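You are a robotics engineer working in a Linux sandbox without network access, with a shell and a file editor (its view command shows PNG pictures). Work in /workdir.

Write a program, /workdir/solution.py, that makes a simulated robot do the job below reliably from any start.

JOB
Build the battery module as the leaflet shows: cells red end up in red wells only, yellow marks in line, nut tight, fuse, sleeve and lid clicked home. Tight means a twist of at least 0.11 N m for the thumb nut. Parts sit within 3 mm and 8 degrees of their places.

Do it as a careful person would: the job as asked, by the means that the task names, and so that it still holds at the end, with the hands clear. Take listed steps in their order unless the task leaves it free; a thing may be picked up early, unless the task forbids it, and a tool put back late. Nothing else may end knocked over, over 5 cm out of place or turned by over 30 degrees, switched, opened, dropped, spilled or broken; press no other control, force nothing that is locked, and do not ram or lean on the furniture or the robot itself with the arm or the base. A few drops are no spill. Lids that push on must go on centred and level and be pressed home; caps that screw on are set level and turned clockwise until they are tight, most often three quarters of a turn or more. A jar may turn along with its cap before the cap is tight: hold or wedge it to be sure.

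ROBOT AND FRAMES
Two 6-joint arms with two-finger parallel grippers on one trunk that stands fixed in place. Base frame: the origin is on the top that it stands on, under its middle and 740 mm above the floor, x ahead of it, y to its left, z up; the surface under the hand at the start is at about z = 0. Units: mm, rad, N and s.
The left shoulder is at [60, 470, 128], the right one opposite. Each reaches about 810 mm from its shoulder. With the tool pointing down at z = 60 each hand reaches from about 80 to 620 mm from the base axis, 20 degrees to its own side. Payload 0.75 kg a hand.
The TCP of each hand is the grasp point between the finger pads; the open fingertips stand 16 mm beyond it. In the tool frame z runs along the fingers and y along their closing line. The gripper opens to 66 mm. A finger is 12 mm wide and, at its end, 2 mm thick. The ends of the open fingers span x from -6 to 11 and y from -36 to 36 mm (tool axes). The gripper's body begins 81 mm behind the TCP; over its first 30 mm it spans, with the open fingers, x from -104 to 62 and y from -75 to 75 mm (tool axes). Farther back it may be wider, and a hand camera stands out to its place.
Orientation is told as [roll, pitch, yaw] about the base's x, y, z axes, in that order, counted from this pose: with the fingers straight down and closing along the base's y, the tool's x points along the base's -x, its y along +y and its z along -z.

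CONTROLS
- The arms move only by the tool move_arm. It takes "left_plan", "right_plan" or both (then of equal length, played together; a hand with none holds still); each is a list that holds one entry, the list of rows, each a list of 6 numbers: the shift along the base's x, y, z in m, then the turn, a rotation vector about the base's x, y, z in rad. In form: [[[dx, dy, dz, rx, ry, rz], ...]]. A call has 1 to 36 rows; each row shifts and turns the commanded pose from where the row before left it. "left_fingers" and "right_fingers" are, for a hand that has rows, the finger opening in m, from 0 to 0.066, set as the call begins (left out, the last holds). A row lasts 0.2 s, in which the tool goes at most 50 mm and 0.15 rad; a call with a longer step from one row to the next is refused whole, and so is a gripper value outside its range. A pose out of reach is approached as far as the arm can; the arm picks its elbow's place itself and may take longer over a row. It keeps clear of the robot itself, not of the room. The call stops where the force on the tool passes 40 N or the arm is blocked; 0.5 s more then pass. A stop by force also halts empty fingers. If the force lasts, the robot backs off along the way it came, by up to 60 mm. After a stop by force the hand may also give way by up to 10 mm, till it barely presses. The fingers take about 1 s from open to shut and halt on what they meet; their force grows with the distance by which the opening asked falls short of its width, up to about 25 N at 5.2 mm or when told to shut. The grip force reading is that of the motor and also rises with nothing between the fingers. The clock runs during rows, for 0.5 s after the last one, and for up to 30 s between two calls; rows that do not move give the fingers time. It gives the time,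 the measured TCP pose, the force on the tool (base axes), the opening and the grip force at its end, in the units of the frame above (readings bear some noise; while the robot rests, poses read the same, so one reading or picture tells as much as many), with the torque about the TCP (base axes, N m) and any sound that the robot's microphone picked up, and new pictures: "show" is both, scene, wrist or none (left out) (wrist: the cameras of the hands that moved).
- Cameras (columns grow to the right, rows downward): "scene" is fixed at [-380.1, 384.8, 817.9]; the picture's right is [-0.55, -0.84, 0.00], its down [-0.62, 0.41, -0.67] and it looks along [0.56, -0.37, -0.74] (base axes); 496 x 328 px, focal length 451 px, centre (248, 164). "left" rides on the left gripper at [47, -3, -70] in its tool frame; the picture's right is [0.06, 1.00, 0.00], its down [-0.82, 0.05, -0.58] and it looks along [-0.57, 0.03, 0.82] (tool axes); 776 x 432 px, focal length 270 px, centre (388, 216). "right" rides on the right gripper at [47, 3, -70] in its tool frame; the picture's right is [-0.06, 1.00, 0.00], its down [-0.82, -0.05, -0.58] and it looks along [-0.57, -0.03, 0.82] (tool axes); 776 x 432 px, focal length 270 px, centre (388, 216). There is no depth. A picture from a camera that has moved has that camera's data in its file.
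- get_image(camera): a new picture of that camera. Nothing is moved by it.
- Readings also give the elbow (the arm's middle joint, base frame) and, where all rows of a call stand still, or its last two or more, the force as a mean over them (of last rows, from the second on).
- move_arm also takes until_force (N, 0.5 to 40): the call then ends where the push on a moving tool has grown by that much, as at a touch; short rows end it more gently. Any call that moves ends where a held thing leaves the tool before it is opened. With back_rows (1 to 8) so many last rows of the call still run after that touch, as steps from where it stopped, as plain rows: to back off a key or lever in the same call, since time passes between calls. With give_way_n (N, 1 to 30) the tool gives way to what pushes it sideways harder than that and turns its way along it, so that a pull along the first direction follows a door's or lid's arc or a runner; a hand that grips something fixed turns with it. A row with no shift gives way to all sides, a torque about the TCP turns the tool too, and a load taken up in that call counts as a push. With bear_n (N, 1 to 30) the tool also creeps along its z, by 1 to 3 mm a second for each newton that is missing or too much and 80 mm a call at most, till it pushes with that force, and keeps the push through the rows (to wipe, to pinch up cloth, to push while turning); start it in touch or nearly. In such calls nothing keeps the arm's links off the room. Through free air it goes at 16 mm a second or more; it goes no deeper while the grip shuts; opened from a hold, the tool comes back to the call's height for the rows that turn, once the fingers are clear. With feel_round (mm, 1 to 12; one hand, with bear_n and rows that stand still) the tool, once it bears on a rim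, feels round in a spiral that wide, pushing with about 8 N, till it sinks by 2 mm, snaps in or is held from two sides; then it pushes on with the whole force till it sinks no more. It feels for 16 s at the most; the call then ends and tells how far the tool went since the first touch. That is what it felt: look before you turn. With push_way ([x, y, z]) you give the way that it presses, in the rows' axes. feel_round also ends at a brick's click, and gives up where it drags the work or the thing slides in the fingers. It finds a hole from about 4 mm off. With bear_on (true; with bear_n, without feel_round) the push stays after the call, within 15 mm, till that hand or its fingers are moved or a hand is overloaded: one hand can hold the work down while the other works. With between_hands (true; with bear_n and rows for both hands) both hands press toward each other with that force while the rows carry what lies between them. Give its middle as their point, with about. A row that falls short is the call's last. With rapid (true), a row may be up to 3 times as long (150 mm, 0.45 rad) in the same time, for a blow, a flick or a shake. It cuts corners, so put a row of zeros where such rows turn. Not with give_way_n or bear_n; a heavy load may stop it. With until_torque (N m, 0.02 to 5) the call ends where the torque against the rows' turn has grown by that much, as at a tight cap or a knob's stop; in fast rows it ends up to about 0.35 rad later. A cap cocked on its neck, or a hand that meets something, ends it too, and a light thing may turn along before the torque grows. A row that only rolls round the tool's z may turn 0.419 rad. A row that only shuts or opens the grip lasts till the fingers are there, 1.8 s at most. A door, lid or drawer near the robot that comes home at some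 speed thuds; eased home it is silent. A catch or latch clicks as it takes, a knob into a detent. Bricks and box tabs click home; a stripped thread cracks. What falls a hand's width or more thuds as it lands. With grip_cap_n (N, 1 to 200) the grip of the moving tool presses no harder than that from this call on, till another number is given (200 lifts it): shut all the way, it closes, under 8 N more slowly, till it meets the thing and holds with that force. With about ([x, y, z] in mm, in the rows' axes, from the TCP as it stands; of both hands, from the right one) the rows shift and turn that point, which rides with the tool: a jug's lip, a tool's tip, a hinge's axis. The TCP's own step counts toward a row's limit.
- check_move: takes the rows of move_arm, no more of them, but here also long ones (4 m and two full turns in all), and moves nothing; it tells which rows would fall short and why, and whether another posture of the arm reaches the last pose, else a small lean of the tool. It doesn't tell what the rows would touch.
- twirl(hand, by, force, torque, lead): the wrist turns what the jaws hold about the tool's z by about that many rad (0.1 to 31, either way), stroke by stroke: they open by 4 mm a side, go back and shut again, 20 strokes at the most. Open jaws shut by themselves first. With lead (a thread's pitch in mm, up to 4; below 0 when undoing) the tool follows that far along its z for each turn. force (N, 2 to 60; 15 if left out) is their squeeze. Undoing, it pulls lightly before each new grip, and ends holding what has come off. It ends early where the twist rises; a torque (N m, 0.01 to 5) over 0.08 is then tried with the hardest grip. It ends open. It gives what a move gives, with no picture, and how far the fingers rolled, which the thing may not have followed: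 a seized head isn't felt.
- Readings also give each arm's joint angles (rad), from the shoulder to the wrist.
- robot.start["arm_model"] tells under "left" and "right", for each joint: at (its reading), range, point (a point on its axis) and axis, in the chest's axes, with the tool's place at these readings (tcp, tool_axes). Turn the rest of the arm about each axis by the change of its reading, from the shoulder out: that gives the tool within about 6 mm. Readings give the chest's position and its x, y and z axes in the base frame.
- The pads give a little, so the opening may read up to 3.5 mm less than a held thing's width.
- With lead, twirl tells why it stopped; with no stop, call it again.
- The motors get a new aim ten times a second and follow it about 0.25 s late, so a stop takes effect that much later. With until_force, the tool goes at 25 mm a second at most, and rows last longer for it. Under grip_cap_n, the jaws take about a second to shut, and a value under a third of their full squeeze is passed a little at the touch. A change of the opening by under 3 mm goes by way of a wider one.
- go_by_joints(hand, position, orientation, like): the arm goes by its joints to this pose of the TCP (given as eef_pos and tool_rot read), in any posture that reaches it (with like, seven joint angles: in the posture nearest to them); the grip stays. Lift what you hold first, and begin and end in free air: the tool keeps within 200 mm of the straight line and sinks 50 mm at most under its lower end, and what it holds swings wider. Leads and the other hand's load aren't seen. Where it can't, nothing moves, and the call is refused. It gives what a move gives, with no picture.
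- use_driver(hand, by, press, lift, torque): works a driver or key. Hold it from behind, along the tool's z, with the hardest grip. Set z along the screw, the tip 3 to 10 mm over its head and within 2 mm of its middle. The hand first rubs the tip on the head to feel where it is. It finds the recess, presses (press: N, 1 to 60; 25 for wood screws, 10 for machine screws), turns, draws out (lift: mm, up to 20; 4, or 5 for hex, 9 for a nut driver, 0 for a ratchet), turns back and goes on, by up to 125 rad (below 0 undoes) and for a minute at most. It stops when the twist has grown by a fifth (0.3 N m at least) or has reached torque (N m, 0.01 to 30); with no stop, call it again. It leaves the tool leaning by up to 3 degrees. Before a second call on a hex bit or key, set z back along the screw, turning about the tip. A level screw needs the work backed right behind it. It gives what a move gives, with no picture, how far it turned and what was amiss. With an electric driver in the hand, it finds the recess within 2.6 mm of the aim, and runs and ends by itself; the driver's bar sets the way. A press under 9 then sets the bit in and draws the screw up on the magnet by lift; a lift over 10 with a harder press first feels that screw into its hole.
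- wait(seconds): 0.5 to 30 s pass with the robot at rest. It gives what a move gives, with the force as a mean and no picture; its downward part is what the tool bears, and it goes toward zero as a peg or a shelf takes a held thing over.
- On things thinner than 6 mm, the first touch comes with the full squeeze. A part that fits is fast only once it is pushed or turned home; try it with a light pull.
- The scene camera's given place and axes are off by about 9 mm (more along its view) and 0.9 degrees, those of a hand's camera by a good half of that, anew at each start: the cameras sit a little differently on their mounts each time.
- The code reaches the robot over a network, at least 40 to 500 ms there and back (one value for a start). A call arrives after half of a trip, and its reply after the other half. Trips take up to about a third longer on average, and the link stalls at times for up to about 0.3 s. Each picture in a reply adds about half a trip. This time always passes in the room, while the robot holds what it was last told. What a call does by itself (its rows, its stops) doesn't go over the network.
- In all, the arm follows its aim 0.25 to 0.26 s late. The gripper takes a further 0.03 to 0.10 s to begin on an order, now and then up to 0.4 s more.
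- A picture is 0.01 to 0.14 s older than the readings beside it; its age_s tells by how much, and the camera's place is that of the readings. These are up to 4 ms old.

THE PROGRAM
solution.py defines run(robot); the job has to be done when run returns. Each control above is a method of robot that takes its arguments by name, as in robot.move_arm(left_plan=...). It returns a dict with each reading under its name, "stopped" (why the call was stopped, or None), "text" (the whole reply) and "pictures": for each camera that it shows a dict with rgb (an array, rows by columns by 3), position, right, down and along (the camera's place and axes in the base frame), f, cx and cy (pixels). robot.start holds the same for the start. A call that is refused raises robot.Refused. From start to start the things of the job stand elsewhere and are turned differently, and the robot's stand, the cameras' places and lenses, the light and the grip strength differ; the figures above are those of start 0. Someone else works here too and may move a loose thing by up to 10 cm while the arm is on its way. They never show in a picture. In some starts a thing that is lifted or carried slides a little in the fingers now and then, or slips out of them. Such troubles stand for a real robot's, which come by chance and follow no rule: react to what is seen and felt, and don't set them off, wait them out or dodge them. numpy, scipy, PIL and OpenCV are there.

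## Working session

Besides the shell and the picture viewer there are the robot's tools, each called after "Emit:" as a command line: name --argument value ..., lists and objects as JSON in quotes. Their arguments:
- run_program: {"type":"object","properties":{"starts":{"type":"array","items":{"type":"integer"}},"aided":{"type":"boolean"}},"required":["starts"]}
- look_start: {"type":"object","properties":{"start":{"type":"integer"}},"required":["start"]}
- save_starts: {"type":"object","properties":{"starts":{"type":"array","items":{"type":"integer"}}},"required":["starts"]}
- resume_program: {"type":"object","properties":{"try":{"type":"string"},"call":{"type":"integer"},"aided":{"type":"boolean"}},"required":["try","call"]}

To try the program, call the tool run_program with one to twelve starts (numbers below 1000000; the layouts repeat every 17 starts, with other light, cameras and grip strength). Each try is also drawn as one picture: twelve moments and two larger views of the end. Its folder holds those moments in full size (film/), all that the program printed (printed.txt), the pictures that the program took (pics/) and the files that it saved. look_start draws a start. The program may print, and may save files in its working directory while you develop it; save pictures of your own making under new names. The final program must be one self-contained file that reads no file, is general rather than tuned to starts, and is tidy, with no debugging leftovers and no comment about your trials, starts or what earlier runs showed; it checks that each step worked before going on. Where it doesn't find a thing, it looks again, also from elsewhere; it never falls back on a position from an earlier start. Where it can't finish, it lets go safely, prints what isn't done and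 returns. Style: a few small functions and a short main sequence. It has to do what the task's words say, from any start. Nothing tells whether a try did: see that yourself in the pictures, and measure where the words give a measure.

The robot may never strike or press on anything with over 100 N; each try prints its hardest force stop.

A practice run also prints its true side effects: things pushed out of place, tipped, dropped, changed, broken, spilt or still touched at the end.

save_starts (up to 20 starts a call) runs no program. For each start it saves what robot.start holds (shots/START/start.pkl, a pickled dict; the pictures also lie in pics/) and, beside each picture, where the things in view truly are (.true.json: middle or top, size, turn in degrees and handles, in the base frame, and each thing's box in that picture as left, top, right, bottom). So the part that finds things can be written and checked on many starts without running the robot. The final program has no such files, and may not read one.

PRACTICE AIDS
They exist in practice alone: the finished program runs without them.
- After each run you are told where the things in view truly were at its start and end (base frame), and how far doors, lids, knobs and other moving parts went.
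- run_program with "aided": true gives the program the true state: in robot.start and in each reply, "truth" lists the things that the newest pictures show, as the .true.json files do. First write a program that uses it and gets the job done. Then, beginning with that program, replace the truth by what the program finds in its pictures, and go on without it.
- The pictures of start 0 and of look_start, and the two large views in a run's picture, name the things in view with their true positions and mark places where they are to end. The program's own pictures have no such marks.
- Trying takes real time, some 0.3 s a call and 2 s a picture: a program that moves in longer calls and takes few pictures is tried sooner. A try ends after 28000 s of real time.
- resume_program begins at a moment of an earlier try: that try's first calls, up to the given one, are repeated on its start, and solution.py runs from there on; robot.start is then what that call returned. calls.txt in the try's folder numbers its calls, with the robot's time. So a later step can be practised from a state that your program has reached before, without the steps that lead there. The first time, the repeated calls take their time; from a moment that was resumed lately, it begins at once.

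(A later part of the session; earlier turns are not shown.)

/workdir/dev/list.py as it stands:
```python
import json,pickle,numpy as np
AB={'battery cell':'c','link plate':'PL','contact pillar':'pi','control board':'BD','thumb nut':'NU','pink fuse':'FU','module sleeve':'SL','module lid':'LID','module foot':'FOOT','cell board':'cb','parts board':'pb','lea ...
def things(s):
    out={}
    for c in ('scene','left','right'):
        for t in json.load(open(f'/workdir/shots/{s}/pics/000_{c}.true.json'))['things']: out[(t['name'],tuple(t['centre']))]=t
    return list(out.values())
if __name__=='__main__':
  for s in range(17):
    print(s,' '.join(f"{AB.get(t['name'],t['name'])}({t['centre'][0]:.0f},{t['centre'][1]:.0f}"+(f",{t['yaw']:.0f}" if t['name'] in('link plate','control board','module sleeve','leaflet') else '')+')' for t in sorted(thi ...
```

```bash
cd /workdir && cat src/45_ways.py src/50_parts.py src/55_bench.py src/70_plan.py src/80_handling.py
```

```text
# ---------------------------------------------------------------- keeping clear

MAP_CORNER, MAP_STEP, MAP_SIZE = np.array([-250, -800]), 2, np.array([520, 800])
MARGINS = np.array([1, 4, 9, 18])
HAND_BODY = np.array([(x, y, -76) for x in (-25, 0, 25) for y in np.linspace(-78, 78, 11)]
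                     + [(x, y, -73) for x in (45, 64) for y in (-10, 10)]
                     + [(x, y, z) for x, z in ((-45, -88), (-65, -86), (-90, -86), (-112, -108)) for y in (-25, 0, 25)]
                     + [(x, y, z) for x in (-35, 35) for y in (-35, 35) for z in (-150, -190, -230)])
FINGER_LEVELS = np.array([0, 5, 10, 16, 24, 34, 46, 60, 74])
HAND_MARGINS = np.r_[[2] * len(HAND_BODY), np.tile(FINGER_LEVELS > 30, 12)]
TIP = 16.0


def hand_points(opening):
    """Points on the outside of the hand, in the tool's frame."""
    up = FINGER_LEVELS
    return np.vstack([HAND_BODY] + [np.c_[across, finger * (opening / 2 + thick), TIP - up]
                                    for across in (-5 - 0.3 * up, 1 + 0 * up, 8 + 0.25 * up)
                                    for finger in (-1, 1) for thick in (0 * up, np.maximum(2, 0.5 + 0.48 * up))])


def map_cells(points):
    return tuple(np.clip(np.rint((points[:, :2] - MAP_CORNER) / MAP_STEP), 0, MAP_SIZE - 1).astype(int).T)


def stamp(heights, solids):
    """Raises the height map to the top of the solids."""
    corners = edges_of(solids, 1e5 * UP)[0]
    low, high = corners.min(0) // MAP_STEP * MAP_STEP, corners.max(0) + MAP_STEP
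    spots = np.mgrid[low[0]:high[0]:MAP_STEP, low[1]:high[1]:MAP_STEP, 0:1].reshape(3, -1).T
    np.maximum.at(heights, map_cells(spots), 1e5 * (1 - cast(solids, 1e5 * UP, spots - 1e5 * UP)[0]))


class Room:
    """The heights of all that stands on the table, grown by each of the margins."""

    def __init__(self, heights):
        discs = [cv2.getStructuringElement(cv2.MORPH_ELLIPSE, (int(margin // MAP_STEP * 2 + 1),) * 2)
                 for margin in MARGINS]
        self.heights = np.array([cv2.dilate(heights, disc) + 0.7 * margin for disc, margin in zip(discs, MARGINS)])

    def overlap(self, points, margins):
        """By how much the points would have to rise to be clear."""
        return (self.heights[(margins, *map_cells(points))] - points[:, 2]).max()

    def route(self, arm, goal, body):
        """Joint angles that lead up, across and down to the goal, no higher than it takes to pass."""
        ends, options = (arm.tool, goal), []
        for pull, rise in itertools.product((0, 0.15, 0.3), range(0, 260, 15)):
            level = min(end[2, 3] for end in ends) + rise
            tops = [shift(*(pull * (arm.stand - end)[:2, 3]), max(0, level - end[2, 3])) @ end for end in ends]
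            up, down = (np.clip(arm.line(end, top), JOINT_LOW, JOINT_HIGH) for end, top in zip(ends, tops))
            across = arm.swing(up[-1], down[-1])
            probes = np.linspace(up[-1], down[-1], 2 * len(across) + 1)
            overlap = max(self.overlap(carry(arm.tool_at(q), body), 3) for q in probes)
            options.append((overlap, [*up, *across, *down[-2::-1], arm.joints_for(goal)]))
            if overlap < 0:
                break
        return min(options, key=lambda option: option[0])[1]


# ---------------------------------------------------------------- the parts and the leaflet's steps

Grip = collections.namedtuple('Grip', 'pose width opening')
Kind = collections.namedtuple('Kind', 'name shape turns grips')
Step = collections.namedtuple('Step', 'kind host place entry force')


class Part:
    def __init__(self, kind, pose):
        self.kind, self.pose = kind, pose

    @property
    def solids(self):
        return placed(self.kind.shape, self.pose)


def overturned(height):
    return shift(z=height) @ turn_x(np.pi)


def turns(count, height=None):
    """The poses in which a part is the same as before: turned and, with its height given, overturned."""
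    return [turn_z(angle) @ end for angle in around(count) for end in ends(height)]


def ends(height):
    return [np.eye(4)] + ([overturned(height)] if height else [])


def grips(point, depth, width, spare, yaws, leans, height=None):
    """Holds on a point of a part, with the fingertips so deep beyond it; yaws and leans in degrees."""
    return [Grip(end @ shift(*point) @ pointing(*np.radians(angles)) @ shift(z=depth - TIP), width, width + spare)
            for angles in itertools.product(yaws, leans) for end in ends(height)]


ANY_YAW, SMALL_LEANS = range(0, 360, 15), (-30, -15, 0, 15, 30, 45)
FOOT = Kind('foot', FOOT_SHAPE, turns(1), [])
CELL = Kind('cell', CELL_SHAPE, turns(24), grips((0, 0, 62), 8, 21, 16, ANY_YAW, SMALL_LEANS, 70))
PLATE = Kind('link plate', PLATE_SHAPE, turns(1), grips((0, 0, 25), 7, 14, 14, (-30, 0, 30, 150, 180, 210), SMALL_LEANS))
PILLAR = Kind('pillar', PILLAR_SHAPE, turns(24, 16), grips((0, 0, 11), 6, 12, 14, ANY_YAW, SMALL_LEANS, 16))
BOARD = Kind('control board', BOARD_SHAPE, turns(1), grips((0, 0, 5), 3, 55, 11, (0, 180), (0,)))
NUT = Kind('thumb nut', NUT_SHAPE, turns(24), grips((0, 0, 14), 4, 25, 14, ANY_YAW, (0,)))
FUSE = Kind('fuse', FUSE_SHAPE, turns(2), grips((0, 0, 19), 7, 12, 16, (0, 180), SMALL_LEANS)
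            + grips((0, 0, 19), 7, 14, 14, (90, 270), SMALL_LEANS))
SLEEVE = Kind('sleeve', SLEEVE_SHAPE, turns(1),
              [grip._replace(pose=turn @ grip.pose) for turn in turns(24)
               for grip in grips((0, 41.5, 125), 10, 3, 16, (0, 180), SMALL_LEANS)])
LID = Kind('lid', LID_SHAPE, turns(2), grips((0, 0, 11), 5, 8, 14, (90, 270), (-15, 0, 15, 30)))

STEPS = [*[Step(CELL, FOOT, shift(x, y, 29) @ (np.eye(4) if paint == 'red' else overturned(70)), 24, 0)
           for x, y, paint in WELLS],
         Step(PLATE, FOOT, shift(z=89), 10, 0),
         *[Step(PILLAR, PLATE, shift(*pin, 14), 27, 0) for pin in PINS],
         Step(BOARD, PLATE, shift(z=30), 20, 0),
         Step(NUT, BOARD, shift(z=8), 12, 0),
         Step(FUSE, BOARD, shift(0, SOCKET, 8), 7, 20),
         Step(SLEEVE, FOOT, shift(z=26), 126, 25),
         Step(LID, SLEEVE, shift(z=128), 7, 25)]


# ---------------------------------------------------------------- what is known of the bench

def own_body():
    """The robot's post and the bases of its arms."""
    post = [Rod('black', 0, 110, 48), Rod('black', 0, 250, 34), Rod('black', 0, 600, 34, (-40, 0))]
    return post + [Rod('black', 0, top, radius, (60, y)) for y in (-470, 470) for top, radius in ((12, 100), (150, 62))]


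class Bench:
    def __init__(self, robot):
        self.arms = [Arm(robot, 'left'), Arm(robot, 'right')]
        self.loose, self.built = [], []
        self.fixed = np.zeros(MAP_SIZE, np.float32)
        stamp(self.fixed, own_body())

    def room(self, without=None):
        heights = self.fixed.copy()
        for part in self.loose + self.built:
            if part is not without:
                stamp(heights, part.solids)
        return Room(heights)

    def near(self, part, distance=130):
        """The solids of the other parts that may hide this one or stand behind it."""
        return [solid for other in self.loose + self.built for solid in other.solids
                if other is not part and norm((other.pose - part.pose)[:2, 3]) < distance]

    def host(self, step):
        return next(part for part in self.built if part.kind is step.host)


# ---------------------------------------------------------------- choosing a hold

Plan = collections.namedtuple('Plan', 'cost arm grip goal')


def strain(arm, pose, rise):
    """A cost for the arm's posture at the pose and above it; endless where it cannot get there."""
    if pose[2, 2] > -0.2 or abs(pose[2, 1]) > 0.55:
        return np.inf
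    low, high = arm.joints_for(pose), arm.joints_for(shift(z=rise) @ pose)
    spare = np.min([low - JOINT_LOW, high - JOINT_LOW, JOINT_HIGH - low, JOINT_HIGH - high], axis=0)
    if spare.min() < 0:
        return np.inf
    return 6 * np.maximum(0.35 - spare, 0).sum() + 0.7 * abs(low[3]) + 0.15 * abs(low[5]) + 5 * (1 + pose[2, 2])


def crowding(room, pose, opening, drop=0.0):
    """A cost for how near the hand comes to other things; endless where it would touch them."""
    points = carry(pose, hand_points(opening))
    overlap = room.overlap(points, HAND_MARGINS)
    if overlap > drop:
        return np.inf
    close = room.overlap(points + max(overlap, 0) * UP, HAND_MARGINS + 1)
    return max(overlap, 0) / 4 + np.clip(close, 0, 12) / 4


def remembered(function):
    """The function of a pose, worked out once for each pose."""
    known = {}

    def lookup(pose):
        key = np.rint(pose * 500 + 0.123).astype(int).tobytes()
        if key not in known:
            known[key] = function(pose)
        return known[key]

    return lookup


def effort(arm, room, opening, rise, drop=0.0):
    """The function that gives the whole cost of having the tool at a pose."""
    def cost(pose):
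        posture = strain(arm, pose, rise)
        return posture + crowding(room, pose, opening, drop) if posture < np.inf else posture

    return remembered(cost)


def best_transfer(arms, room, kind, start, goal, rise):
    """The easiest way to bring a part from start to goal in one hold."""
    best = Plan(np.inf, None, None, None)
    for arm, (width, opening) in itertools.product(arms, {grip[1:] for grip in kind.grips}):
        taking = effort(arm, room, opening, 45)
        leaving = effort(arm, room, width + 6, rise, 20 * (kind is CELL))
        for grip in kind.grips:
            cost = taking(start @ grip.pose) if grip[1:] == (width, opening) else np.inf
            for turn in kind.turns if cost < best.cost else ():
                total = cost + 1.5 * leaving(goal @ turn @ grip.pose)
                if total < best.cost:
                    best = Plan(total, arm, grip, goal @ turn)
    return best


# ---------------------------------------------------------------- handling

ON_TABLE = np.array([6, 6, 1.5, 20, 20, 200])
IN_HAND = np.array([2, 2, 2, 60, 60, 100])
IN_MODULE = np.array([1.5, 1.5, 1, 6, 6, 20])


def travel(bench, arm, goal, load=None, **options):
    """Brings the tool to the goal, clear of all things; load is the part in the hand."""
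    body = hand_points(max(arm.opening, options.get('opening', 0)))
    if load:
        body = np.vstack([body, carry(arm.held, edges_of(load.kind.shape, 1e3 * UP)[0][::4])])
    arm.follow(bench.room(load).route(arm, goal, body), **options)


def park(bench, arm):
    home = shift(300, 450 * arm.side, 250) @ pointing(0, 0.3)
    if norm((arm.tool - home)[:3, 3]) > 40:
        travel(bench, arm, home)


def settle(arm, point, within=0.6, tries=4):
    """Steers the tool to a point close by."""
    for _ in range(tries):
        miss = point - arm.tool[:3, 3]
        if norm(miss * [1, 1, 0.5]) < within:
            break
        arm.steer(miss)


def sight(bench, view, part, spread, reach=0):
    """Corrects the part's pose by a picture, and tells which share of its edges the picture shows."""
    others, start = bench.near(part), part.pose
    if reach:
        start = view.slide(part.kind.shape, start, reach, others)[0]
    fit = view.fit(part.kind.shape, part.pose, spread, others, start=start)
    if fit.share > 0.3:
        part.pose = fit.pose
    return fit.share


def sight_load(bench, arm, part):
    view = arm.look()
    part.pose = view.tool @ arm.held
    sight(bench, view, part, IN_HAND)
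    arm.held = inv(view.tool) @ part.pose
    return view


def pick(bench, part, plan):
    arm, grip = plan.arm, plan.grip
    park(bench, bench.arms[arm is bench.arms[0]])
    travel(bench, arm, shift(z=45) @ part.pose @ grip.pose, opening=max(grip.opening, 50))
    sight(bench, arm.look(), part, ON_TABLE, 30)
    arm.follow(arm.line(arm.tool, shift(z=20) @ part.pose @ grip.pose, 10), opening=grip.opening)
    sight(bench, arm.look(), part, ON_TABLE / 2)
    hold = part.pose @ grip.pose
    arm.steer((hold - arm.tool)[:3, 3] + 4 * UP)
    settle(arm, hold[:3, 3], 0.9)
    arm.grip(0)
    arm.held = inv(arm.tool) @ part.pose
    if abs(arm.opening + 1.5 - grip.width) > 4:
        raise Trouble(f'the {part.kind.name} is not in the fingers')
    arm.steer(25 * UP)
    sight_load(bench, arm, part)


def line_up(bench, arm, part, step, place):
    """Brings the held part just above the mouth of its place; gives the tool's pose for the seated part."""
    host = bench.host(step)
    travel(bench, arm, shift(z=step.entry + 22) @ host.pose @ place @ inv(arm.held), part)
    for height in (10, 4):
        sight(bench, sight_load(bench, arm, part), host, IN_MODULE)
        seated = host.pose @ place @ inv(arm.held)
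        above = shift(z=step.entry + height) @ seated
        if height > 5:
            arm.anchor()
            arm.follow(arm.line(arm.tool, above, 5))
    seated = shift(*(host.pose @ place - arm.tool @ arm.held)[:3] @ lowest_point(step)) @ arm.tool
    arm.steer((seated - arm.tool)[:3, 3] + (step.entry + 5) * UP)
    settle(arm, seated[:3, 3] + (step.entry + 2) * UP, 0.45, 6)
    return seated


def lowest_point(step):
    return np.array([0, 0, 70 * (step.place[2, 2] < 0), 1])


def lower(arm, level, force, pace=2.5):
    """Goes down till the tool is at the level or is borne with the force; gives what is left."""
    while arm.tool[2, 3] > level + 0.5 and arm.upthrust < force + 4:
        arm.push(-min(pace, arm.tool[2, 3] - level + 0.5) * UP)
    return arm.tool[2, 3] - level
```

```bash
cd /workdir && cat dev/build.sh dev/debug.py exp/base.py exp/aid.py exp/e4.py dev/off.py
```

```text
#!/bin/bash
# build.sh [extra files...] : solution.py = src/* + extras ; dev/sol.py = src/* only
cd /workdir; cat src/*.py > dev/sol.py; cat src/*.py "$@" > solution.py; python -c "import ast;ast.parse(open('solution.py').read())" && wc -l solution.py

# ======== debug hooks
import pickle, time, traceback, sys
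np.set_printoptions(suppress=True, precision=1, linewidth=170)
LOG = []; TAG = ['']; TRUTH = {}
def remember(reply):
    by = {}
    for t in reply.get('truth') or []: by.setdefault(t['name'], []).append(t)
    TRUTH.update(by)
_look = Arm.look
def look_logged(self):
    reply = self.robot.get_image(camera=self.hand); remember(reply)
    p = reply['pictures'][self.hand]
    view = View(self, p); view.number = len(LOG)
    LOG.append(dict(tag=TAG[0], hand=self.hand, q=self.q, opening=self.opening, errors=self.errors.copy(), png=cv2.imencode('.png', p['rgb'])[1], truth=reply.get('truth'), fits=[]))
    return view
Arm.look = look_logged
def dump(**more): pickle.dump(dict(views=LOG, **more), open('log.pkl', 'wb'))
NOTES = open('notes.txt', 'w', buffering=1)
def say(*a): print(*a, file=NOTES)
_send = Arm.send; _fit = View.fit; _read = Arm.read; CALLS = [0]
def short(T): return np.r_[T[:3, 3], np.degrees(Rotation.from_matrix(T[:3, :3]).as_euler('xyz'))]
def caller(skip=('send_logged', 'send', 'push', 'follow', 'read_logged', 'steer', 'fit_logged', 'sight')):
    f = sys._getframe(1)
    while f.f_code.co_name in skip: f = f.f_back
    return f.f_code.co_name
def read_logged(self, reply):
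    _read(self, reply); h = self.hand
    if not hasattr(self, 'stand'): return
    extra = {k: v for k, v in reply.items() if not k.startswith(('left_', 'right_', 'chest', 'left joints', 'right joints')) and k not in ('clock', 'text', 'pictures', 'truth') and v}
    say(f"  {CALLS[0]} {h[0]} {caller():10}", short(self.tool @ pointing(0)), 'F', np.array(reply[h + '_wrist_force']), 'w', self.opening, extra or '')
def fit_logged(self, shape, guess, spread, others=(), reaches=(8, 4, 2, 2), start=None):
    f = _fit(self, shape, guess, spread, others, reaches, start); name = next((k[:-6] for k, v in globals().items() if v is shape), 'other')
    if caller() not in QUIET:
        LOG[self.number]['fits'].append((name, guess, f.pose, f.share))
        say(f"    v{self.number} fit {name} {f.share:.2f} n{f.count}", short(f.pose), 'd', between(guess, f.pose) / MILLI)
    return f
QUIET = set()
Arm.read = read_logged; View.fit = fit_logged
class Counted:
    def __init__(self, robot): self._r = robot
    def __getattr__(self, k):
        v = getattr(self._r, k)
        if k in ('start', 'Refused'): return v
        def call(**kw): CALLS[0] += 1; return v(**kw)
        return call

def facing(arm, target, distance, yaw, lean, aside=0):
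    """tool pose whose camera looks at the target through the free upper half of its picture"""
    turn = pointing(yaw, lean); camera = turn @ arm.mount
    way = camera[:3, :3] @ [0, -0.3, 1]
    return shift(*(np.array(target) - distance * way / norm(way) - camera[:3, 3])) @ turn
def go(arm, pose, **kw):
    q = arm.joints_for(pose)
    if not within_limits(q): say('skip', TAG, q); return False
    try: arm.follow(arm.swing(arm.q, q), **kw)
    except Trouble as e: say('trouble', TAG, e)
    return True
def park0(arm): go(arm, shift(300, 440 * arm.side, 260) @ pointing(-.1 * arm.side, .2))
def calib(robot):
    remember(robot.start)
    arms = [Arm(robot, h) for h in ('left', 'right')]
    for arm in arms: park0(arm)
    foot = None
    for arm in arms:
        TAG[0] = 'cal'
        go(arm, facing(arm, [260, 0, 30], 340, -arm.side * 1.15, .5)); view = arm.look()
        c = TRUTH['module foot'][0]['centre']; foot = shift(c[0], c[1]); out = heading(foot[:3, 3] - arm.shoulder[:3, 3])
        for k, (d, yaw, lean) in enumerate([(300, 0, .3), (270, 0, .7), (260, .8, .5), (260, 1.5, .25), (260, 0, 0), (260, -1.5, .25), (260, -.8, .5), (400, 0, .8)]):
            if not go(arm, facing(arm, foot[:3, 3] + 30 * UP, d, out + yaw, lean), opening=(66, 66, 40, 20)[k % 4]): continue
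            view = arm.look(); guess = foot
            if k < 3: guess = view.slide(FOOT_SHAPE, view.slide(FOOT_SHAPE, foot, 50)[0], 12)[0]
            fit = view.fit(FOOT_SHAPE, guess, np.array([20, 20, 20, 100, 100, 100]))
            say(arm.hand, k, round(fit.share, 2), fit.count, between(foot, fit.pose) / MILLI, arm.tool[2, 3].round())
            if fit.share > .5: arm.note(view, fit); arm.calibrate(foot)
        say(arm.errors)
        arm.grip(66); park0(arm)
    return arms, foot

def true_posts(skip=None):
    P = []
    for name, ts in TRUTH.items():
        for t in ts:
            c = t['centre']; top = t['foot_top_z'][1]
            if t is skip: continue
            if name == 'leaflet':
                M = shift(c[0], c[1]) @ turn_z(np.radians(t['yaw'] + 90))
                P += [(*carry(M, [x, y, 0])[:2], 12, 10 + 2 * (x + 75)) for x in range(-75, 70, 15) for y in range(-210, 211, 20)]
            elif name in ('cell board', 'parts board', 'ring binder'):
                M = shift(c[0], c[1]) @ turn_z(np.radians(t['yaw'])); a, b = t['size'][0] / 2 - 12, t['size'][1] / 2 - 12
                P += [(*carry(M, [x, y, 0])[:2], 14, top) for x in np.linspace(-a, a, 9) for y in np.linspace(-b, b, 7)]
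            else: P.append((c[0], c[1], max(t['size'][:2]) / 2, top))
    return np.array(P, float)
def travel_t(arm, goal, load=(), **kw):
    body = np.vstack([hand_points(arm.opening), *load])
    arm.follow(route(arm, goal, body, true_posts()), **kw)

KINDS = {'battery cell': CELL, 'link plate': PLATE, 'contact pillar': PILLAR, 'control board': BOARD, 'thumb nut': NUT, 'pink fuse': FUSE, 'module sleeve': SLEEVE, 'module lid': LID}
SEEN = {}
def remember(reply):
    for t in reply.get('truth') or []: SEEN[t['name'], tuple(t['centre'])] = t; TRUTH[t['name']] = [u for k, u in SEEN.items() if k[0] == t['name']]
def tpose(t):
    X = shift(*t['centre'][:2], t['foot_top_z'][0]) @ turn_z(np.radians(t['yaw'] + 90))
    return X @ overturned(70) if t['tilt'] > 170 else X
def aided_bench(robot):
    bench = Bench(robot); bench.arms, foot = calib(robot); bench.built = [Part(FOOT, foot)]
    for arm in bench.arms:
        for yaw in (1.6, 1.0, .3, -.4)[:3 + (arm.side < 0)]:
            TAG[0] = 'survey'; go(arm, arm.shoulder @ turn_z(-arm.side * yaw) @ shift(370, 0, 130) @ pointing(0, .55)); view = arm.look()
            f = view.fit(FOOT_SHAPE, foot, np.array([20, 20, 20, 100, 100, 100]))
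            if f.share > .55 and f.count > 120: arm.note(view, f)
        view.fingers = []; arm.note(view, view.fit(fingers(arm.opening), view.tool, np.array([3, 3, 5, 10, 10, 30]), reaches=(16, 8, 4, 2)), True); arm.calibrate(foot)
    bench.loose = [Part(KINDS[n], tpose(t)) for n in KINDS for t in TRUTH.get(n, [])]
    for n in KINDS: TRUTH.pop(n, 0)
    TRUTH.pop('module foot')
    for x, y, r, top in true_posts(): stamp(bench.fixed, [Rod('black', 0, top if top != 16 else 8, r, (x, y))])
    return bench
def save(bench, name):
    pickle.dump(dict(calls=CALLS[0], fixed=bench.fixed, arms=[{k: v for k, v in a.__dict__.items() if k not in ('robot', 'reply')} for a in bench.arms], loose=[(p.kind.name, p.pose) for p in bench.loose], built=[(p.kind.name, p.pose) for p in bench.built]), open(f'state_{name}.pkl', 'wb'))
def run(robot):
    robot = Counted(robot)
    try:
        bench = aided_bench(robot)
        for n, step in enumerate(STEPS[:11]):
            TAG[0] = f'{n}'; say('== step', n, step.kind.name); save(bench, n); host = bench.host(step); t = time.time()
            cands = [p for p in bench.loose if p.kind is step.kind and p.pose[2, 2] * step.place[2, 2] > 0]
            part = min(cands, key=lambda p: norm((p.pose - host.pose)[:2, 3]))
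            plan = best_transfer(bench.arms, bench.room(part), step.kind, part.pose, host.pose @ step.place, step.entry + 22)
            say('plan', plan.cost, time.time() - t)
            if plan.arm is None: continue
            arm = plan.arm; place = inv(host.pose) @ plan.goal
            pick(bench, part, plan)
            seated = line_up(bench, arm, part, step, place); arm.look()
            drop = max(0, bench.room(part).overlap(carry(seated, hand_points(plan.grip.width + 6)), HAND_MARGINS))
            say('seated', seated[:3, 3], 'drop', drop, 'left', lower(arm, seated[2, 3] + (drop or -12), 5))
            arm.grip(plan.grip.width + 6); arm.steer(25 * UP); arm.push(25 * UP, 15, opening=66)
            bench.loose.remove(part); bench.built.append(part); part.pose = host.pose @ place
            sight(bench, arm.look(), part, np.array([1, 1, 4, 20, 20, 50]))
            say('truth', [(t['name'], t['centre'], t['yaw'], t['tilt'], t['foot_top_z']) for t in LOG[-1]['truth'] if KINDS.get(t['name']) is step.kind and norm(np.array(t['centre'][:2]) - part.pose[:2, 3]) < 12])
    except Exception: traceback.print_exc(file=sys.stdout)
    dump(errors={a.hand: a.errors for a in bench.arms}, truth=TRUTH)
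"""offline helpers: load logged views with the current src"""
import sys, os, pickle, time
os.system('cd /workdir; cat src/*.py > dev/sol.py'); sys.path.insert(0, '/workdir/dev')
from sol import *; import sol
from plot import grid, panel
np.set_printoptions(suppress=True, precision=1, linewidth=170)
def fake_arm(hand, errors):
    a = Arm.__new__(Arm); a.hand = hand; a.side = 1 if hand == 'left' else -1; a.shoulder = shift(60, 470 * a.side, 128); a.sightings = []
    a.given_mount = turn_z(-0.06 * a.side) @ shift(47.2, 0, -70) @ turn_y(np.radians(-35)) @ turn_z(np.pi / 2)
    n = len(Arm.ERROR_SPREAD); a.assume(np.r_[errors, np.zeros(n)][:n]); return a
def load(run):
    L = pickle.load(open(f'/workdir/runs/{run}/log.pkl', 'rb')); L['arms'] = {h: fake_arm(h, e) for h, e in L['errors'].items()}
    for i, v in enumerate(L['views']): v['i'] = i; v['run'] = run; v['arm'] = L['arms'][v['hand']]
    return L
def view_of(v, then=False):
    a = fake_arm(v['hand'], v['errors']) if then else v['arm']; a.q, a.opening = v['q'], v['opening']
    return View(a, dict(rgb=cv2.imdecode(v['png'], 1), f=270.4, cx=388, cy=216))
def crop(view, c, h, size=380, marks=(), text='', gamma=.7):
    k = size / 2 / h; M = np.array([[-k, 0, (h + c[0]) * k], [0, -k, (h + c[1]) * k]])
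    o = np.ascontiguousarray(cv2.warpAffine(np.clip(255 * (view.image / 255) ** gamma, 0, 255).astype(np.uint8), M, (size, size), flags=cv2.INTER_CUBIC)[..., ::-1])
    for u, col in zip(marks, [(0, 255, 0), (255, 0, 255), (255, 255, 0), (0, 255, 255)] * 9):
        for p in u @ M[:, :2].T + M[:, 2]: cv2.circle(o, (int(p[0] * 8), int(p[1] * 8)), 6, col, -1, cv2.LINE_AA, 3)
    cv2.putText(o, str(text), (3, 12), 0, .42, (0, 255, 255)); return o
def overlay(view, items, size=380, text='', pad=12):
    S = [placed(m, X) for m, X in items]
    U = [view.project(view.outline(s, view.fingers + sum([o for o in S if o is not s], []))[0]) for s in S]
    A = np.clip(view.project(edges_of(S[0], view.eye)[0]), 0, [776, 432])
    return crop(view, (A.min(0) + A.max(0)) / 2, (A.max(0) - A.min(0)).max() / 2 + pad, size, U, text)

def bundle(make, par, obs, free, rounds=3, spread=(3, 3, 1.5, 20, 20, 100), reaches=(4, 2), least=.3):
    """obs: dicts with V, X (guess); adds fit"""
    for rd in range(rounds):
        H = np.eye(len(free)) * .3; g = np.zeros(len(free)); model = make(par); alt = [make({**par, k: par[k] + .001}) for k in free]
        for o in obs:
            V = o['V']; sp = np.array(o.get('spread', spread), float); oth = o.get('others', [])
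            f = o['fit'] = V.fit(o.get('wrap', list)(model), o['X'], sp, oth, reaches, start=o['fit'].pose if 'fit' in o else None)
            if f.share < least: continue
            X = f.pose; S = placed(o.get('wrap', list)(model), X); P, n, paints = V.outline(S, V.fingers + oth); A = edges_of(S, V.eye)[0]; i = cdist(P, A).argmin(1)
            tgt, found = V.trace(V.project(P), n, paints, reaches[0]); e = ((tgt - V.project(P)) * n).sum(1); loc = carry(inv(V.camera), P)
            gw = (np.c_[n, -(n * loc[:, :2]).sum(1) / loc[:, 2]] * V.focal / loc[:, 2:]) @ V.camera[:3, :3].T; go = gw @ X[:3, :3]; J = np.c_[go, np.cross(carry(inv(X), P), go)]
            K = []
            for m in alt:
                B = edges_of(placed(o.get('wrap', list)(m), X), V.eye)[0]; K.append(((B[i] - P) * gw).sum(1) / .001 if len(B) == len(A) else 0 * e)
            K = np.stack(K, 1); w = found / (1 + (e / (reaches[0] / 2)) ** 2); T = np.diag(1 / (sp * MILLI) ** 2); Ai = inv(J.T @ (w[:, None] * J) + T); B = K.T @ (w[:, None] * J)
            H += K.T @ (w[:, None] * K) - B @ Ai @ B.T; g += K.T @ (w * e) - B @ Ai @ (J.T @ (w * e) - T @ between(o['X'], X))
        for k, d in zip(free, np.linalg.solve(H, g)): par[k] += np.clip(d, -2, 2)
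    print('share', np.round([o['fit'].share for o in obs], 2).tolist()); print({k: round(float(v), 2) for k, v in par.items()}); return par
```

```bash
cd /workdir && sed -n 1,200p runs/012_start0/notes.txt | cut -c1-200 | tail -150; ls runs/012_start0 runs/012_start0/film
```

```text
right 6 0.72 278 [-0.9  1.3  1.7  0.3 -4.5 -2.7] 161.0
  35 r go         [ 127.  -305.   183.3   -0.3  -45.6   68.2] F [3.6 0.3 4.8] w 19.9 
    v15 fit FOOT 0.10 n36 [230.6 -48.1  -3.4   1.2   1.3  -1. ] d [ -0.4   1.9  -3.4  21.7  22.  -18.1]
right 7 0.1 36 [ -0.4   1.9  -3.4  21.7  22.  -18.1] 183.0
[  4.8  -0.1  -2.1 -10.2  -0.3  -1.4  36.2  10.2 -15.5 -68.1 -67.    3.  -14.1  -2.3  -0.7   1.8   5.5]
  37 r grip       [ 126.7 -305.2  182.2   -0.8  -45.5   69. ] F [-0.6 -0.9  1.7] w 65.5 
  38 r go         [ 301.1 -439.3  253.     0.3  -10.8    5.6] F [-4.7  0.5 -4.5] w 65.5 
  39 l go         [ 49.3 100.6 253.3  -0.1 -30.6 -91.5] F [ 0.9  6.3 -3.8] w 66.1 
    v16 fit FOOT 0.65 n241 [233.1 -51.   -0.5   0.2  -0.    0.1] d [ 2.1 -1.  -0.5  3.2 -0.5  2.2]
  41 l go         [258.  159.4 254.4   0.1 -30.8 -57.6] F [-3.6  4.9 -4.8] w 66.1 
    v17 fit FOOT 0.62 n240 [228.6 -50.2  -0.2  -0.1   0.1  -0.2] d [-2.4 -0.2 -0.2 -1.4  2.  -2.6]
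  43 l go         [412.3 361.  256.3   0.1 -31.1 -17.6] F [-6.2  1.3 -3.9] w 66.1 
    v18 fit FOOT 0.00 n0 [231. -50.   0.   0.   0.   0.] d [0. 0. 0. 0. 0. 0.]
    v18 fit other 0.93 n64 [ 412.6  361.8  257.5 -179.7   31.   162.5] d [-0.6  0.8 -1.   6.3  2.6 -1. ]
  45 r go         [  49.8 -100.5  250.6    0.1  -31.    92. ] F [ 0.  -5.8 -3.7] w 65.5 
    v19 fit FOOT 0.78 n107 [230.2 -53.9  -0.2   0.1   0.1  -0.5] d [-0.8 -3.9 -0.2  1.3  1.5 -8. ]
  47 r go         [ 261.1 -157.8  248.9   -0.3  -30.6   58.1] F [-0.7 -0.2 -2.5] w 65.5 
    v20 fit FOOT 0.67 n149 [230.8 -48.3   0.1  -0.   -0.   -0.1] d [-0.2  1.7  0.1 -0.7 -0.8 -1.6]
  49 r go         [ 416.2 -360.9  251.9   -0.1  -31.1   17.6] F [5.3 1.4 1.1] w 65.5 
    v21 fit FOOT 0.00 n0 [231. -50.   0.   0.   0.   0.] d [0. 0. 0. 0. 0. 0.]
  51 r go         [ 401.8 -616.3  256.3   -0.1  -31.6  -22.4] F [ 5.6 -0.8  1.2] w 65.5 
    v22 fit FOOT 0.00 n0 [231. -50.   0.   0.   0.   0.] d [0. 0. 0. 0. 0. 0.]
    v22 fit other 0.95 n60 [ 401.7 -614.9  254.9 -179.9   31.9  157.5] d [ 1.2  1.2  0.8  1.3 -5.2  1.4]
== step 0 cell
plan 0.23303954429952278 0.258281946182251
  53 l travel     [300.3 450.2 250.8   0.  -16.8  -0.3] F [ 4.9 -1.3  3.4] w 66.1 
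  54 r travel     [102.5  28.  112.6   0.4  -0.2  45.9] F [ -2.5 -13.3  -2.7] w 49.6 
    v23 fit CELL 0.33 n24 [ 99.8  26.1   0.    0.4  -0.1 -30. ] d [-4.1 -3.4  0.   6.9 -2.4 -0.2]
  56 r pick       [100.1  28.6  90.    0.4  -0.7  45.7] F [1.1 0.9 3.9] w 36.7 
    v24 fit CELL 0.36 n30 [ 99.3  26.3   0.2   0.4   0.1 -30. ] d [-0.5 -0.1  0.1  0.8  5.   0.1]
  58 r pick       [99.3 24.3 73.9  0.2 -0.6 45.8] F [0.8 3.5 2.6] w 36.7 
  59 r settle     [99.1 24.6 69.7 -0.  -0.1 45.7] F [ -1.  -12.8  -1.2] w 36.7 
  60 r settle     [98.9 26.1 69.8 -0.  -0.3 45.8] F [-1.  -9.6  0. ] w 36.7 
  61 r grip       [98.9 26.3 69.8 -0.1 -0.1 45.8] F [ -1.3 -12.2  -0.1] w 19.9 
  62 r pick       [98.8 27.8 95.4 -1.   0.8 45.5] F [-0.6 -3.4 -4.5] w 19.9 
    v25 fit CELL 0.68 n46 [100.6  27.3  24.2   0.2  -1.5 -30.7] d [  0.6   1.6  -1.6  15.9 -18.   -6.1]
  64 r travel     [231.5 -49.2 144.7   0.7   1.1  61.3] F [0.  0.6 2.4] w 19.9 
    v26 fit CELL 0.41 n28 [230.7 -48.8  73.3  -0.1   0.7 -14.9] d [-0.6 -0.4 -0.2 -8.6  8.5 -0.1]
    v26 fit FOOT 0.78 n258 [230.5 -50.    0.4   0.2   0.1  -0.1] d [-0.5  0.   0.4  4.3  1.1 -2. ]
  66 r line_up    [231.2 -50.  133.7   0.1   1.   61.5] F [1.6 1.8 2. ] w 19.9 
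    v27 fit CELL 0.48 n31 [230.9 -50.1  62.5  -0.4   0.3 -14.6] d [-0.2 -0.4  0.1 -4.4  3.3 -0. ]
    v27 fit FOOT 0.74 n233 [230.5 -50.2  -0.3   0.3   0.1   0. ] d [ 0.  -0.2 -0.7  1.6  1.1  2. ]
  68 r line_up    [231.1 -50.1 128.8   0.1   0.7  61.5] F [2.  0.8 2.1] w 19.9 
  69 r settle     [231.  -51.1 124.4   0.1   0.8  61.5] F [0.8 1.2 2. ] w 19.9 
  70 r settle     [230.6 -50.5 126.2  -0.    1.3  61.6] F [-4.8 -9.9 -3.4] w 19.9 
  71 r settle     [231.  -50.1 125.6  -0.    1.4  61.6] F [-4.8 -9.3 -2.8] w 19.9 
  73 r lower      [231.8 -49.4 125.3   0.    1.2  61.5] F [-2.2 -4.4 -0.2] w 19.9 
  74 r lower      [232.3 -47.9 124.2   0.    0.9  61.5] F [0.3 0.1 1.4] w 19.9 
  75 r lower      [232.2 -47.7 122.9   0.    0.6  61.6] F [-0.3  1.8  4.7] w 19.9 
  76 r lower      [232.3 -47.6 122.8   0.    0.6  61.6] F [0.2 0.5 8.6] w 19.9 
  77 r lower      [233.  -47.1 122.6   0.    0.3  61.6] F [ 1.   3.9 11.6] w 19.9 
seated [231.  -50.3  99.9] drop 0 left 34.66549318250249
  78 r grip       [232.6 -47.6 118.4   0.    0.4  61.5] F [1.3 0.7 3.5] w 26.9 
  79 r run        [231.5 -48.7 139.9  -0.1   2.   61.2] F [-0.3 -2.6 -4.3] w 26.9 
  80 r run        [231.7 -47.8 164.3  -0.    2.4  61.1] F [-0.7 -1.3 -5.4] w 65.8 
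    v29 fit CELL 0.04 n2 [230.5 -50.3  28.7   0.2   0.1 -15. ] d [-0.1  0.1  0.1 -2.1 -2.1  0. ]
truth [('battery cell', [229.0, -59.0, 82.0], -110.0, 22, [44.0, 119.0])]
== step 1 cell
plan 0.9605564609591105 0.13979244232177734
  82 r travel     [ 302.  -450.3  240.9   -0.4  -15.8    0.2] F [ 6.2 -0.4  3.8] w 65.8 
  83 l travel     [269.9 170.4 119.7  -0.1 -14.5 -57.8] F [-3.7  5.1 -0.6] w 50.1 
    v30 fit CELL 0.57 n56 [266.8 166.7   8.3  -0.2   0.3  32.4] d [-4.   3.3  0.3 -3.3  5.4  7.4]
  85 l pick       [266.  169.8  97.4  -0.3 -14.8 -57.5] F [1.7 0.1 3.1] w 37.0 
    v31 fit CELL 0.48 n45 [267.2 166.3   8.2  -0.1   0.3  32.4] d [ 0.1 -0.5 -0.1  1.1 -0.2 -0. ]
  87 l pick       [266.2 167.7  82.2  -0.4 -14.8 -57.2] F [ 1.1 -0.6  3.2] w 37.0 
  88 l settle     [266.  167.9  77.9  -0.4 -14.8 -57.4] F [-0.5 -1.6  3.5] w 37.0 
  89 l grip       [265.8 168.   77.5  -0.6 -14.8 -57.5] F [-0.2 -3.2  4.6] w 19.9 
  90 l pick       [266.1 168.8 102.3  -0.8 -13.2 -57.7] F [-1.2 -1.1 -5.4] w 19.9 
    v32 fit CELL 0.86 n63 [267.6 165.4  32.9  -1.7   0.5  32.2] d [ -0.6  -3.5   0.  -55.1  -0.2  -0.9]
  92 l travel     [ 254.   -36.6  141.9   -0.8  -11.2 -134.6] F [  8.9 -18.4   1.9] w 19.9 
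    v33 fit CELL 0.28 n17 [253.1 -37.1  73.    0.2   0.3 -44.8] d [ 0.3  0.3  0.5 -1.9 -2.7  0. ]
    v33 fit FOOT 0.71 n206 [230.9 -48.9   0.1  -0.1   0.1  -0.1] d [ 0.4  1.3  0.4 -7.3 -1.2 -2.7]
  94 l line_up    [ 253.1  -33.8  139.1    0.3  -11.4 -135.4] F [  7.3 -17.5   2.3] w 19.9 
    v34 fit CELL 0.30 n18 [252.7 -35.5  69.3   0.3  -0.7 -45.3] d [ 0.2  0.1 -0.3  3.  -0.6 -0. ]
    v34 fit FOOT 0.72 n206 [231.  -48.7   0.1  -0.2   0.1  -0.1] d [ 0.1  0.2 -0.  -1.3  0.3  0.1]
  96 l line_up    [ 252.7  -35.3  129.3    0.6  -11.5 -135.1] F [  7.  -15.6   1.2] w 19.9 
  97 l settle     [ 252.3  -34.3  124.3    0.5  -11.4 -135.5] F [  4.6 -13.1   1.2] w 19.9 
  98 l settle     [ 253.   -35.2  124.4    0.8  -11.5 -135.6] F [ 0.2 -1.7  0.3] w 19.9 
  99 l settle     [ 252.6  -34.2  123.1    0.5  -11.4 -135.6] F [  5.7 -13.6   0.9] w 19.9 
  100 l settle     [ 252.6  -34.   123.4    0.5  -11.4 -135.6] F [-2.8  4.9 -4.2] w 19.9 
  101 l settle     [ 253.   -35.4  125.7    0.9  -11.5 -135.6] F [-5.7 11.5 -3.2] w 19.9 
  102 l settle     [ 253.2  -35.   124.9    0.9  -11.5 -135.6] F [  3.8 -11.5   0.6] w 19.9 
  104 l lower      [ 253.1  -34.4  121.5    0.8  -11.5 -135.6] F [  4.8 -13.2   1.3] w 19.9 
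  105 l lower      [ 253.   -34.   118.     0.8  -11.4 -135.5] F [  5.6 -14.3   1.3] w 19.9 
  106 l lower      [ 253.2  -34.4  117.6    0.8  -11.5 -135.5] F [  5.  -11.5   1.1] w 19.9 
  107 l lower      [ 253.4  -34.3  116.3    0.9  -11.5 -135.5] F [ 3.8 -9.8  1.9] w 19.9 
  108 l lower      [ 253.6  -34.5  115.1    1.   -11.6 -135.6] F [ 3.5 -8.9  1.5] w 19.9 
  109 l lower      [ 253.6  -34.4  111.8    1.   -11.6 -135.5] F [  4.7 -10.1   1.2] w 19.9 
  110 l lower      [ 253.6  -34.   108.7    1.   -11.6 -135.4] F [  4.4 -10.4   1.8] w 19.9 
  111 l lower      [ 253.6  -34.2  107.1    1.   -11.6 -135.5] F [  4.1 -10.4   0.6] w 19.9 
  112 l lower      [ 253.7  -34.2  106.2    1.1  -11.6 -135.5] F [ 2.6 -8.3  1.6] w 19.9 
  113 l lower      [ 253.6  -34.   103.     1.2  -11.6 -135.4] F [ 3.  -9.5  1.4] w 19.9 
  114 l lower      [ 253.8  -34.2  102.4    1.2  -11.7 -135.4] F [ 2.3 -6.8  1.8] w 19.9 
  115 l lower      [ 253.5  -34.1  100.2    1.3  -11.7 -135.5] F [ 2.  -6.8  2.3] w 19.9 
  116 l lower      [ 253.8  -34.2   98.6    1.3  -11.7 -135.4] F [ 0.6 -5.6  2. ] w 19.9 
  117 l lower      [ 253.6  -34.1   96.6    1.4  -11.8 -135.4] F [ 1.7 -5.2  1.9] w 19.9 
  118 l lower      [ 253.7  -34.1   95.     1.4  -11.8 -135.4] F [ 0.9 -3.9  2.6] w 19.9 
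  119 l lower      [ 253.8  -34.6   94.6    1.5  -11.9 -135.3] F [ 3.6 -8.   5.7] w 19.9 
  120 l lower      [ 253.7  -35.1   94.5    1.8  -12.1 -135.5] F [ 3.3 -9.6  7.8] w 19.9 
  121 l lower      [ 253.6  -35.6   94.3    2.1  -12.3 -135.4] F [ 3.5 -8.9 10.7] w 19.9 
seated [253.1 -34.7  98.5] drop 0 left 7.836703698846392
  122 l grip       [ 253.5  -34.4   90.8    2.   -12.2 -135.4] F [-0.3 -1.6  3.7] w 26.9 
  123 l run        [ 254.   -33.   117.9    1.   -12.  -136. ] F [-4.7  9.5 -3.5] w 26.9 
  124 l run        [ 254.5  -33.1  143.6    1.   -12.  -136.3] F [-4.   8.6 -3. ] w 65.8 
    v36 fit CELL 0.29 n20 [252.8 -36.4  26.   -0.4   0.5 -45.1] d [ 0.3  0.1 -3.  -3.5  9.6 -0. ]
truth [('battery cell', [257.0, -39.0, 60.0], -134.0, 0, [25.0, 95.0])]
== step 2 cell
plan 0.5598572181387841 0.2207355499267578
  126 l travel     [243.5 208.1 131.3   0.7   0.  -58.5] F [ 4.9 -7.8 -0.2] w 49.8 
    v37 fit CELL 0.55 n37 [241.7 207.9   7.8  -0.7  -0.3  31.5] d [ -2.8   1.7  -0.2 -12.6  -5.6  -8. ]
  128 l pick       [241.2 209.9 105.9   0.8  -0.5 -58.2] F [ 2.2 -0.3  3.5] w 36.7 
    v38 fit CELL 0.43 n33 [241.6 207.5   7.8  -0.9  -0.2  31.5] d [-0.4 -0.3  0.  -3.1  2.4 -0.1]
  130 l pick       [240.4 208.4  82.3   0.9  -0.7 -58.2] F [ 1.1 -0.6  3.5] w 36.7 
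  131 l settle     [240.8 207.7  77.6   0.9  -0.6 -58.2] F [ 0.  -0.5  3.4] w 36.7 
  132 l grip       [240.6 208.5  76.8   0.9  -0.5 -58.4] F [-1.2 -1.8  3.8] w 19.9 
  133 l pick       [240.3 208.6 101.4   0.8   1.  -58.5] F [ 0.1  0.3 -6.9] w 19.9 
    v39 fit CELL 0.67 n42 [240.8 207.6  31.2  -0.7   0.3  31.5] d [ -0.2  -1.5  -1.2 -21.8   6.4   0. ]
  135 l travel     [207.2 -34.9 151.9   1.7   1.6 -45.7] F [  6.1 -20.5   3.4] w 19.9 
    v40 fit CELL 0.51 n30 [208.3 -34.4  82.3  -0.3  -0.7  44.2] d [ 0.1  0.1  0.6 -3.8 -2.7  0. ]
    v40 fit FOOT 0.78 n196 [231.4 -49.3   0.4  -0.1   0.2   0. ] d [ 0.4 -0.6  0.3  1.7  1.8  2.8]
  137 l line_up    [210.1 -35.8 136.8   0.8   1.8 -45.2] F [  3.4 -12.8   1.9] w 19.9 
    v41 fit CELL 0.58 n35 [210.3 -35.7  67.3  -0.2  -0.   44.8] d [ 0.1 -0.1  0.2 -1.8 -1.8  0. ]
    v41 fit FOOT 0.77 n190 [231.1 -49.5   0.3  -0.1   0.2  -0.1] d [-0.3 -0.2 -0.1 -0.9  0.8 -1.4]
  139 l line_up    [210.2 -37.1 131.6   0.7   1.6 -44.6] F [ 3.  -7.7  2.7] w 19.9 
  140 l settle     [209.8 -37.2 125.6   0.7   1.6 -44.5] F [ 3.  -9.6  2.9] w 19.9 
  141 l settle     [209.4 -36.3 122.    0.8   1.8 -44.4] F [  4.5 -11.7   3.1] w 19.9 
  142 l settle     [209.4 -37.2 125.1   0.8   1.7 -44.5] F [-3.7 15.2 -4. ] w 19.9 
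  144 l lower      [209.7 -38.  125.1   0.6   1.5 -44.5] F [-0.4  1.8  0.8] w 19.9 
  145 l lower      [209.7 -39.1 123.4   0.5   1.2 -44.4] F [ 2.1 -3.6  1.8] w 19.9 
  146 l lower      [209.8 -39.2 121.7   0.6   1.2 -44.5] F [ 2.9 -7.1  6.8] w 19.9 
  147 l lower      [209.7 -39.3 121.6   0.4   1.1 -44.5] F [  4.3 -10.5  10.8] w 19.9 
seated [209.6 -37.1  98.8] drop 0 left 34.75176806361755
  148 l grip       [208.5 -39.1 117.4   0.2   1.3 -44.4] F [ 1.8 -5.9  2.5] w 26.9 
  149 l run        [208.  -37.1 141.2   0.3   1.6 -44.7] F [-5.4 16.4 -3.9] w 26.9 
  150 l run        [208.4 -38.2 165.7   0.4   1.6 -45. ] F [-5.6 17.6 -5.6] w 65.8 
    v43 fit CELL 0.00 n0 [209.8 -37.   29.3   0.1   0.2  44.9] d [0. 0. 0. 0. 0. 0.]
truth []
== step 3 cell
plan 1.05383280903713 0.12938404083251953
  152 l travel     [ 84.9 243.4 124.2  -0.3 -15.5 177.9] F [ 0.6 -7.3  1.4] w 49.8 
    v44 fit CELL 0.52 n50 [ 78.7 242.4  -0.1  -0.1  -0.3  50.5] d [  -1.4    3.1   -0.1   -2.7   -5.  -130.1]
  154 l pick       [ 81.4 243.   98.5  -0.7 -15.3 170.9] F [ 1.1 -0.8  3.8] w 36.7 
    v45 fit CELL 0.62 n59 [ 78.4 242.   -0.4  -0.1  -0.   56.3] d [ -0.5  -0.   -0.3   1.2   4.5 100.5]
  156 l pick       [ 81.2 241.4  72.3  -0.9 -15.  171.1] F [ 1.5 -0.9  2.9] w 36.7 
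  157 l settle     [ 79.7 242.7  69.2  -1.  -15.  171.2] F [ 0.4 -1.4  3.9] w 36.7 
  158 l settle     [ 79.5 241.7  69.2  -1.3 -15.4 170.5] F [-4.4  5.1 -0.9] w 36.7 
  159 l grip       [ 79.8 241.3  69.3  -1.5 -15.5 170.5] F [-3.4  4.7  0.1] w 19.6 
  160 l pick       [ 80.2 240.1  96.4  -2.  -16.  169.8] F [-1.6 -0.1 -5.3] w 0.0 
    v46 fit CELL 0.31 n18 [ 79.4 242.4  27.2   1.4   0.7  55.5] d [ 1.3 -0.4  0.6 14.4 15.8 -0.1]
  162 l travel     [ 81.2 238.2  99.6  -1.6 -15.8 170. ] F [ 0.2 -0.4  3.5] w 0.0 {'stopped': 'stopped in row 1 (left hand): the held thing left the tool; the commanded pose is now the measured one', 
runs/012_start0:
calls.txt
film
film.png
log.pkl
notes.txt
pics
printed.txt
solution.py
state_0.pkl
state_1.pkl
state_2.pkl
state_3.pkl

runs/012_start0/film:
00_0s.png
01_18s.png
02_38s.png
03_60s.png
04_79s.png
05_103s.png
06_115s.png
07_137s.png
08_167s.png
09_197s.png
10_236s.png
11_262s.png
```

View /workdir/start0/pics/000_scene.png

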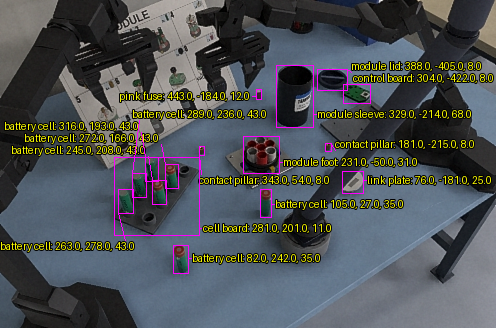

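```bash
cd /workdir && python dev/list.py | cut -c1-420
```

```text
0 c(82,242) c(105,27) cb(281,201) pi(181,-215) pi(343,54) BD(304,-422,-164) PL(76,-181,12) FOOT(231,-50) LID(388,-405) SL(329,-214,-82) FU(443,-184)
1 c(152,289) c(106,194) c(127,-5) pi(223,-166) pi(152,41) BD(375,-239,-49) PL(238,-84,-3) FOOT(281,50) LID(381,-242) SL(386,-95,-88) FU(308,-259) NU(226,-370)
2 c(174,366) c(127,243) c(189,33) cb(321,284) pi(140,-324) pi(190,-114) PL(166,154,106) FOOT(281,50) LID(440,-207) SL(373,-83,-70) FU(362,-301) NU(92,-16)
3 c(60,288) c(146,-65) BD(205,-362,2) PL(28,137,65) LID(416,-249) SL(429,-134,166) pen(646,-475) pencil(643,-444) FU(153,29) ring binder(610,-600) NU(440,-373)
4 c(114,324) c(178,83) cb(361,250) pi(368,-396) BD(486,-256,-48) PL(248,-146,-2) FOOT(281,0) LID(494,-255) SL(407,-108,-7) FU(185,-248) NU(163,12)
5 c(216,130) c(72,-85) c(71,-221) cb(323,37) pi(424,-153) pi(332,-167) BD(443,-425,-110) PL(161,-285,83) LID(493,-441) SL(376,-316,-97) FU(375,-129) NU(192,-589)
6 c(159,250) c(391,-28) pi(251,-114) pi(482,-241) BD(173,-303,-90) PL(130,-77,-97) FOOT(281,0) LID(409,-332) SL(440,-110,-99) FU(339,-419) NU(202,-443)
7 c(194,124) c(228,14) pi(141,-50) pi(392,-238) BD(308,-549,168) PL(47,-123,21) FOOT(281,-100) LID(455,-425) SL(305,-240,77) FU(218,-465) NU(176,-114)
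8 c(198,259) c(112,24) pi(296,-106) pi(417,-204) BD(531,-246,-107) PL(169,-72,2) FOOT(281,0) LID(528,-245) SL(432,-21,-4) FU(255,-113) NU(439,-322)
9 c(65,239) c(62,83) c(76,-133) cb(231,185) pi(403,-274) BD(373,-386,-45) PL(-36,-192,-129) FOOT(181,-50) LID(335,-413) SL(287,-167,-20) FU(260,-364) NU(251,-487)
10 c(125,329) c(225,-107) cb(332,230) BD(306,-202,-165) PL(116,160,-26) FOOT(281,0) LID(368,-363) SL(441,-51,-150) pb(245,-242) FU(122,-344) NU(328,-118)
11 c(108,156) c(171,224) c(247,-166) cb(330,157) pi(107,-33) pi(242,-224) BD(231,-478,55) PL(119,-216,-22) LID(511,-322) SL(403,-180,14) FU(317,-177) NU(498,-441)
12 c(90,172) c(182,37) cb(288,212) pi(475,-173) pi(301,-146) BD(453,-367,66) PL(143,-220,71) FOOT(281,-50) LID(402,-361) SL(384,-196,8) NU(372,-494)
13 c(163,184) c(181,83) cb(281,219) BD(112,-37,156) lf(556,60,-85) PL(374,47,-163) FOOT(231,0) LID(445,-338) SL(343,-171,-108) FU(244,-167) NU(145,-151)
14 c(135,316) c(128,146) c(194,-140) cb(351,178) BD(585,-278,55) lf(607,101,-103) PL(396,-75,-83) FOOT(281,-50) LID(584,-343) SL(382,-238,-85) FU(309,-192) NU(411,-366)
15 c(132,272) c(153,154) cb(341,366) pi(54,93) pi(351,23) BD(314,-254,-163) PL(277,-38,-16) LID(462,-197) SL(460,-32,-50) FU(364,-43) NU(189,-250)
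16 c(264,451) c(165,168) pi(239,-186) pi(156,69) BD(292,-364,47) PL(414,34,-178) LID(455,-277) SL(383,-90,103) FU(286,-208) ring binder(660,-550) NU(191,-252)
```

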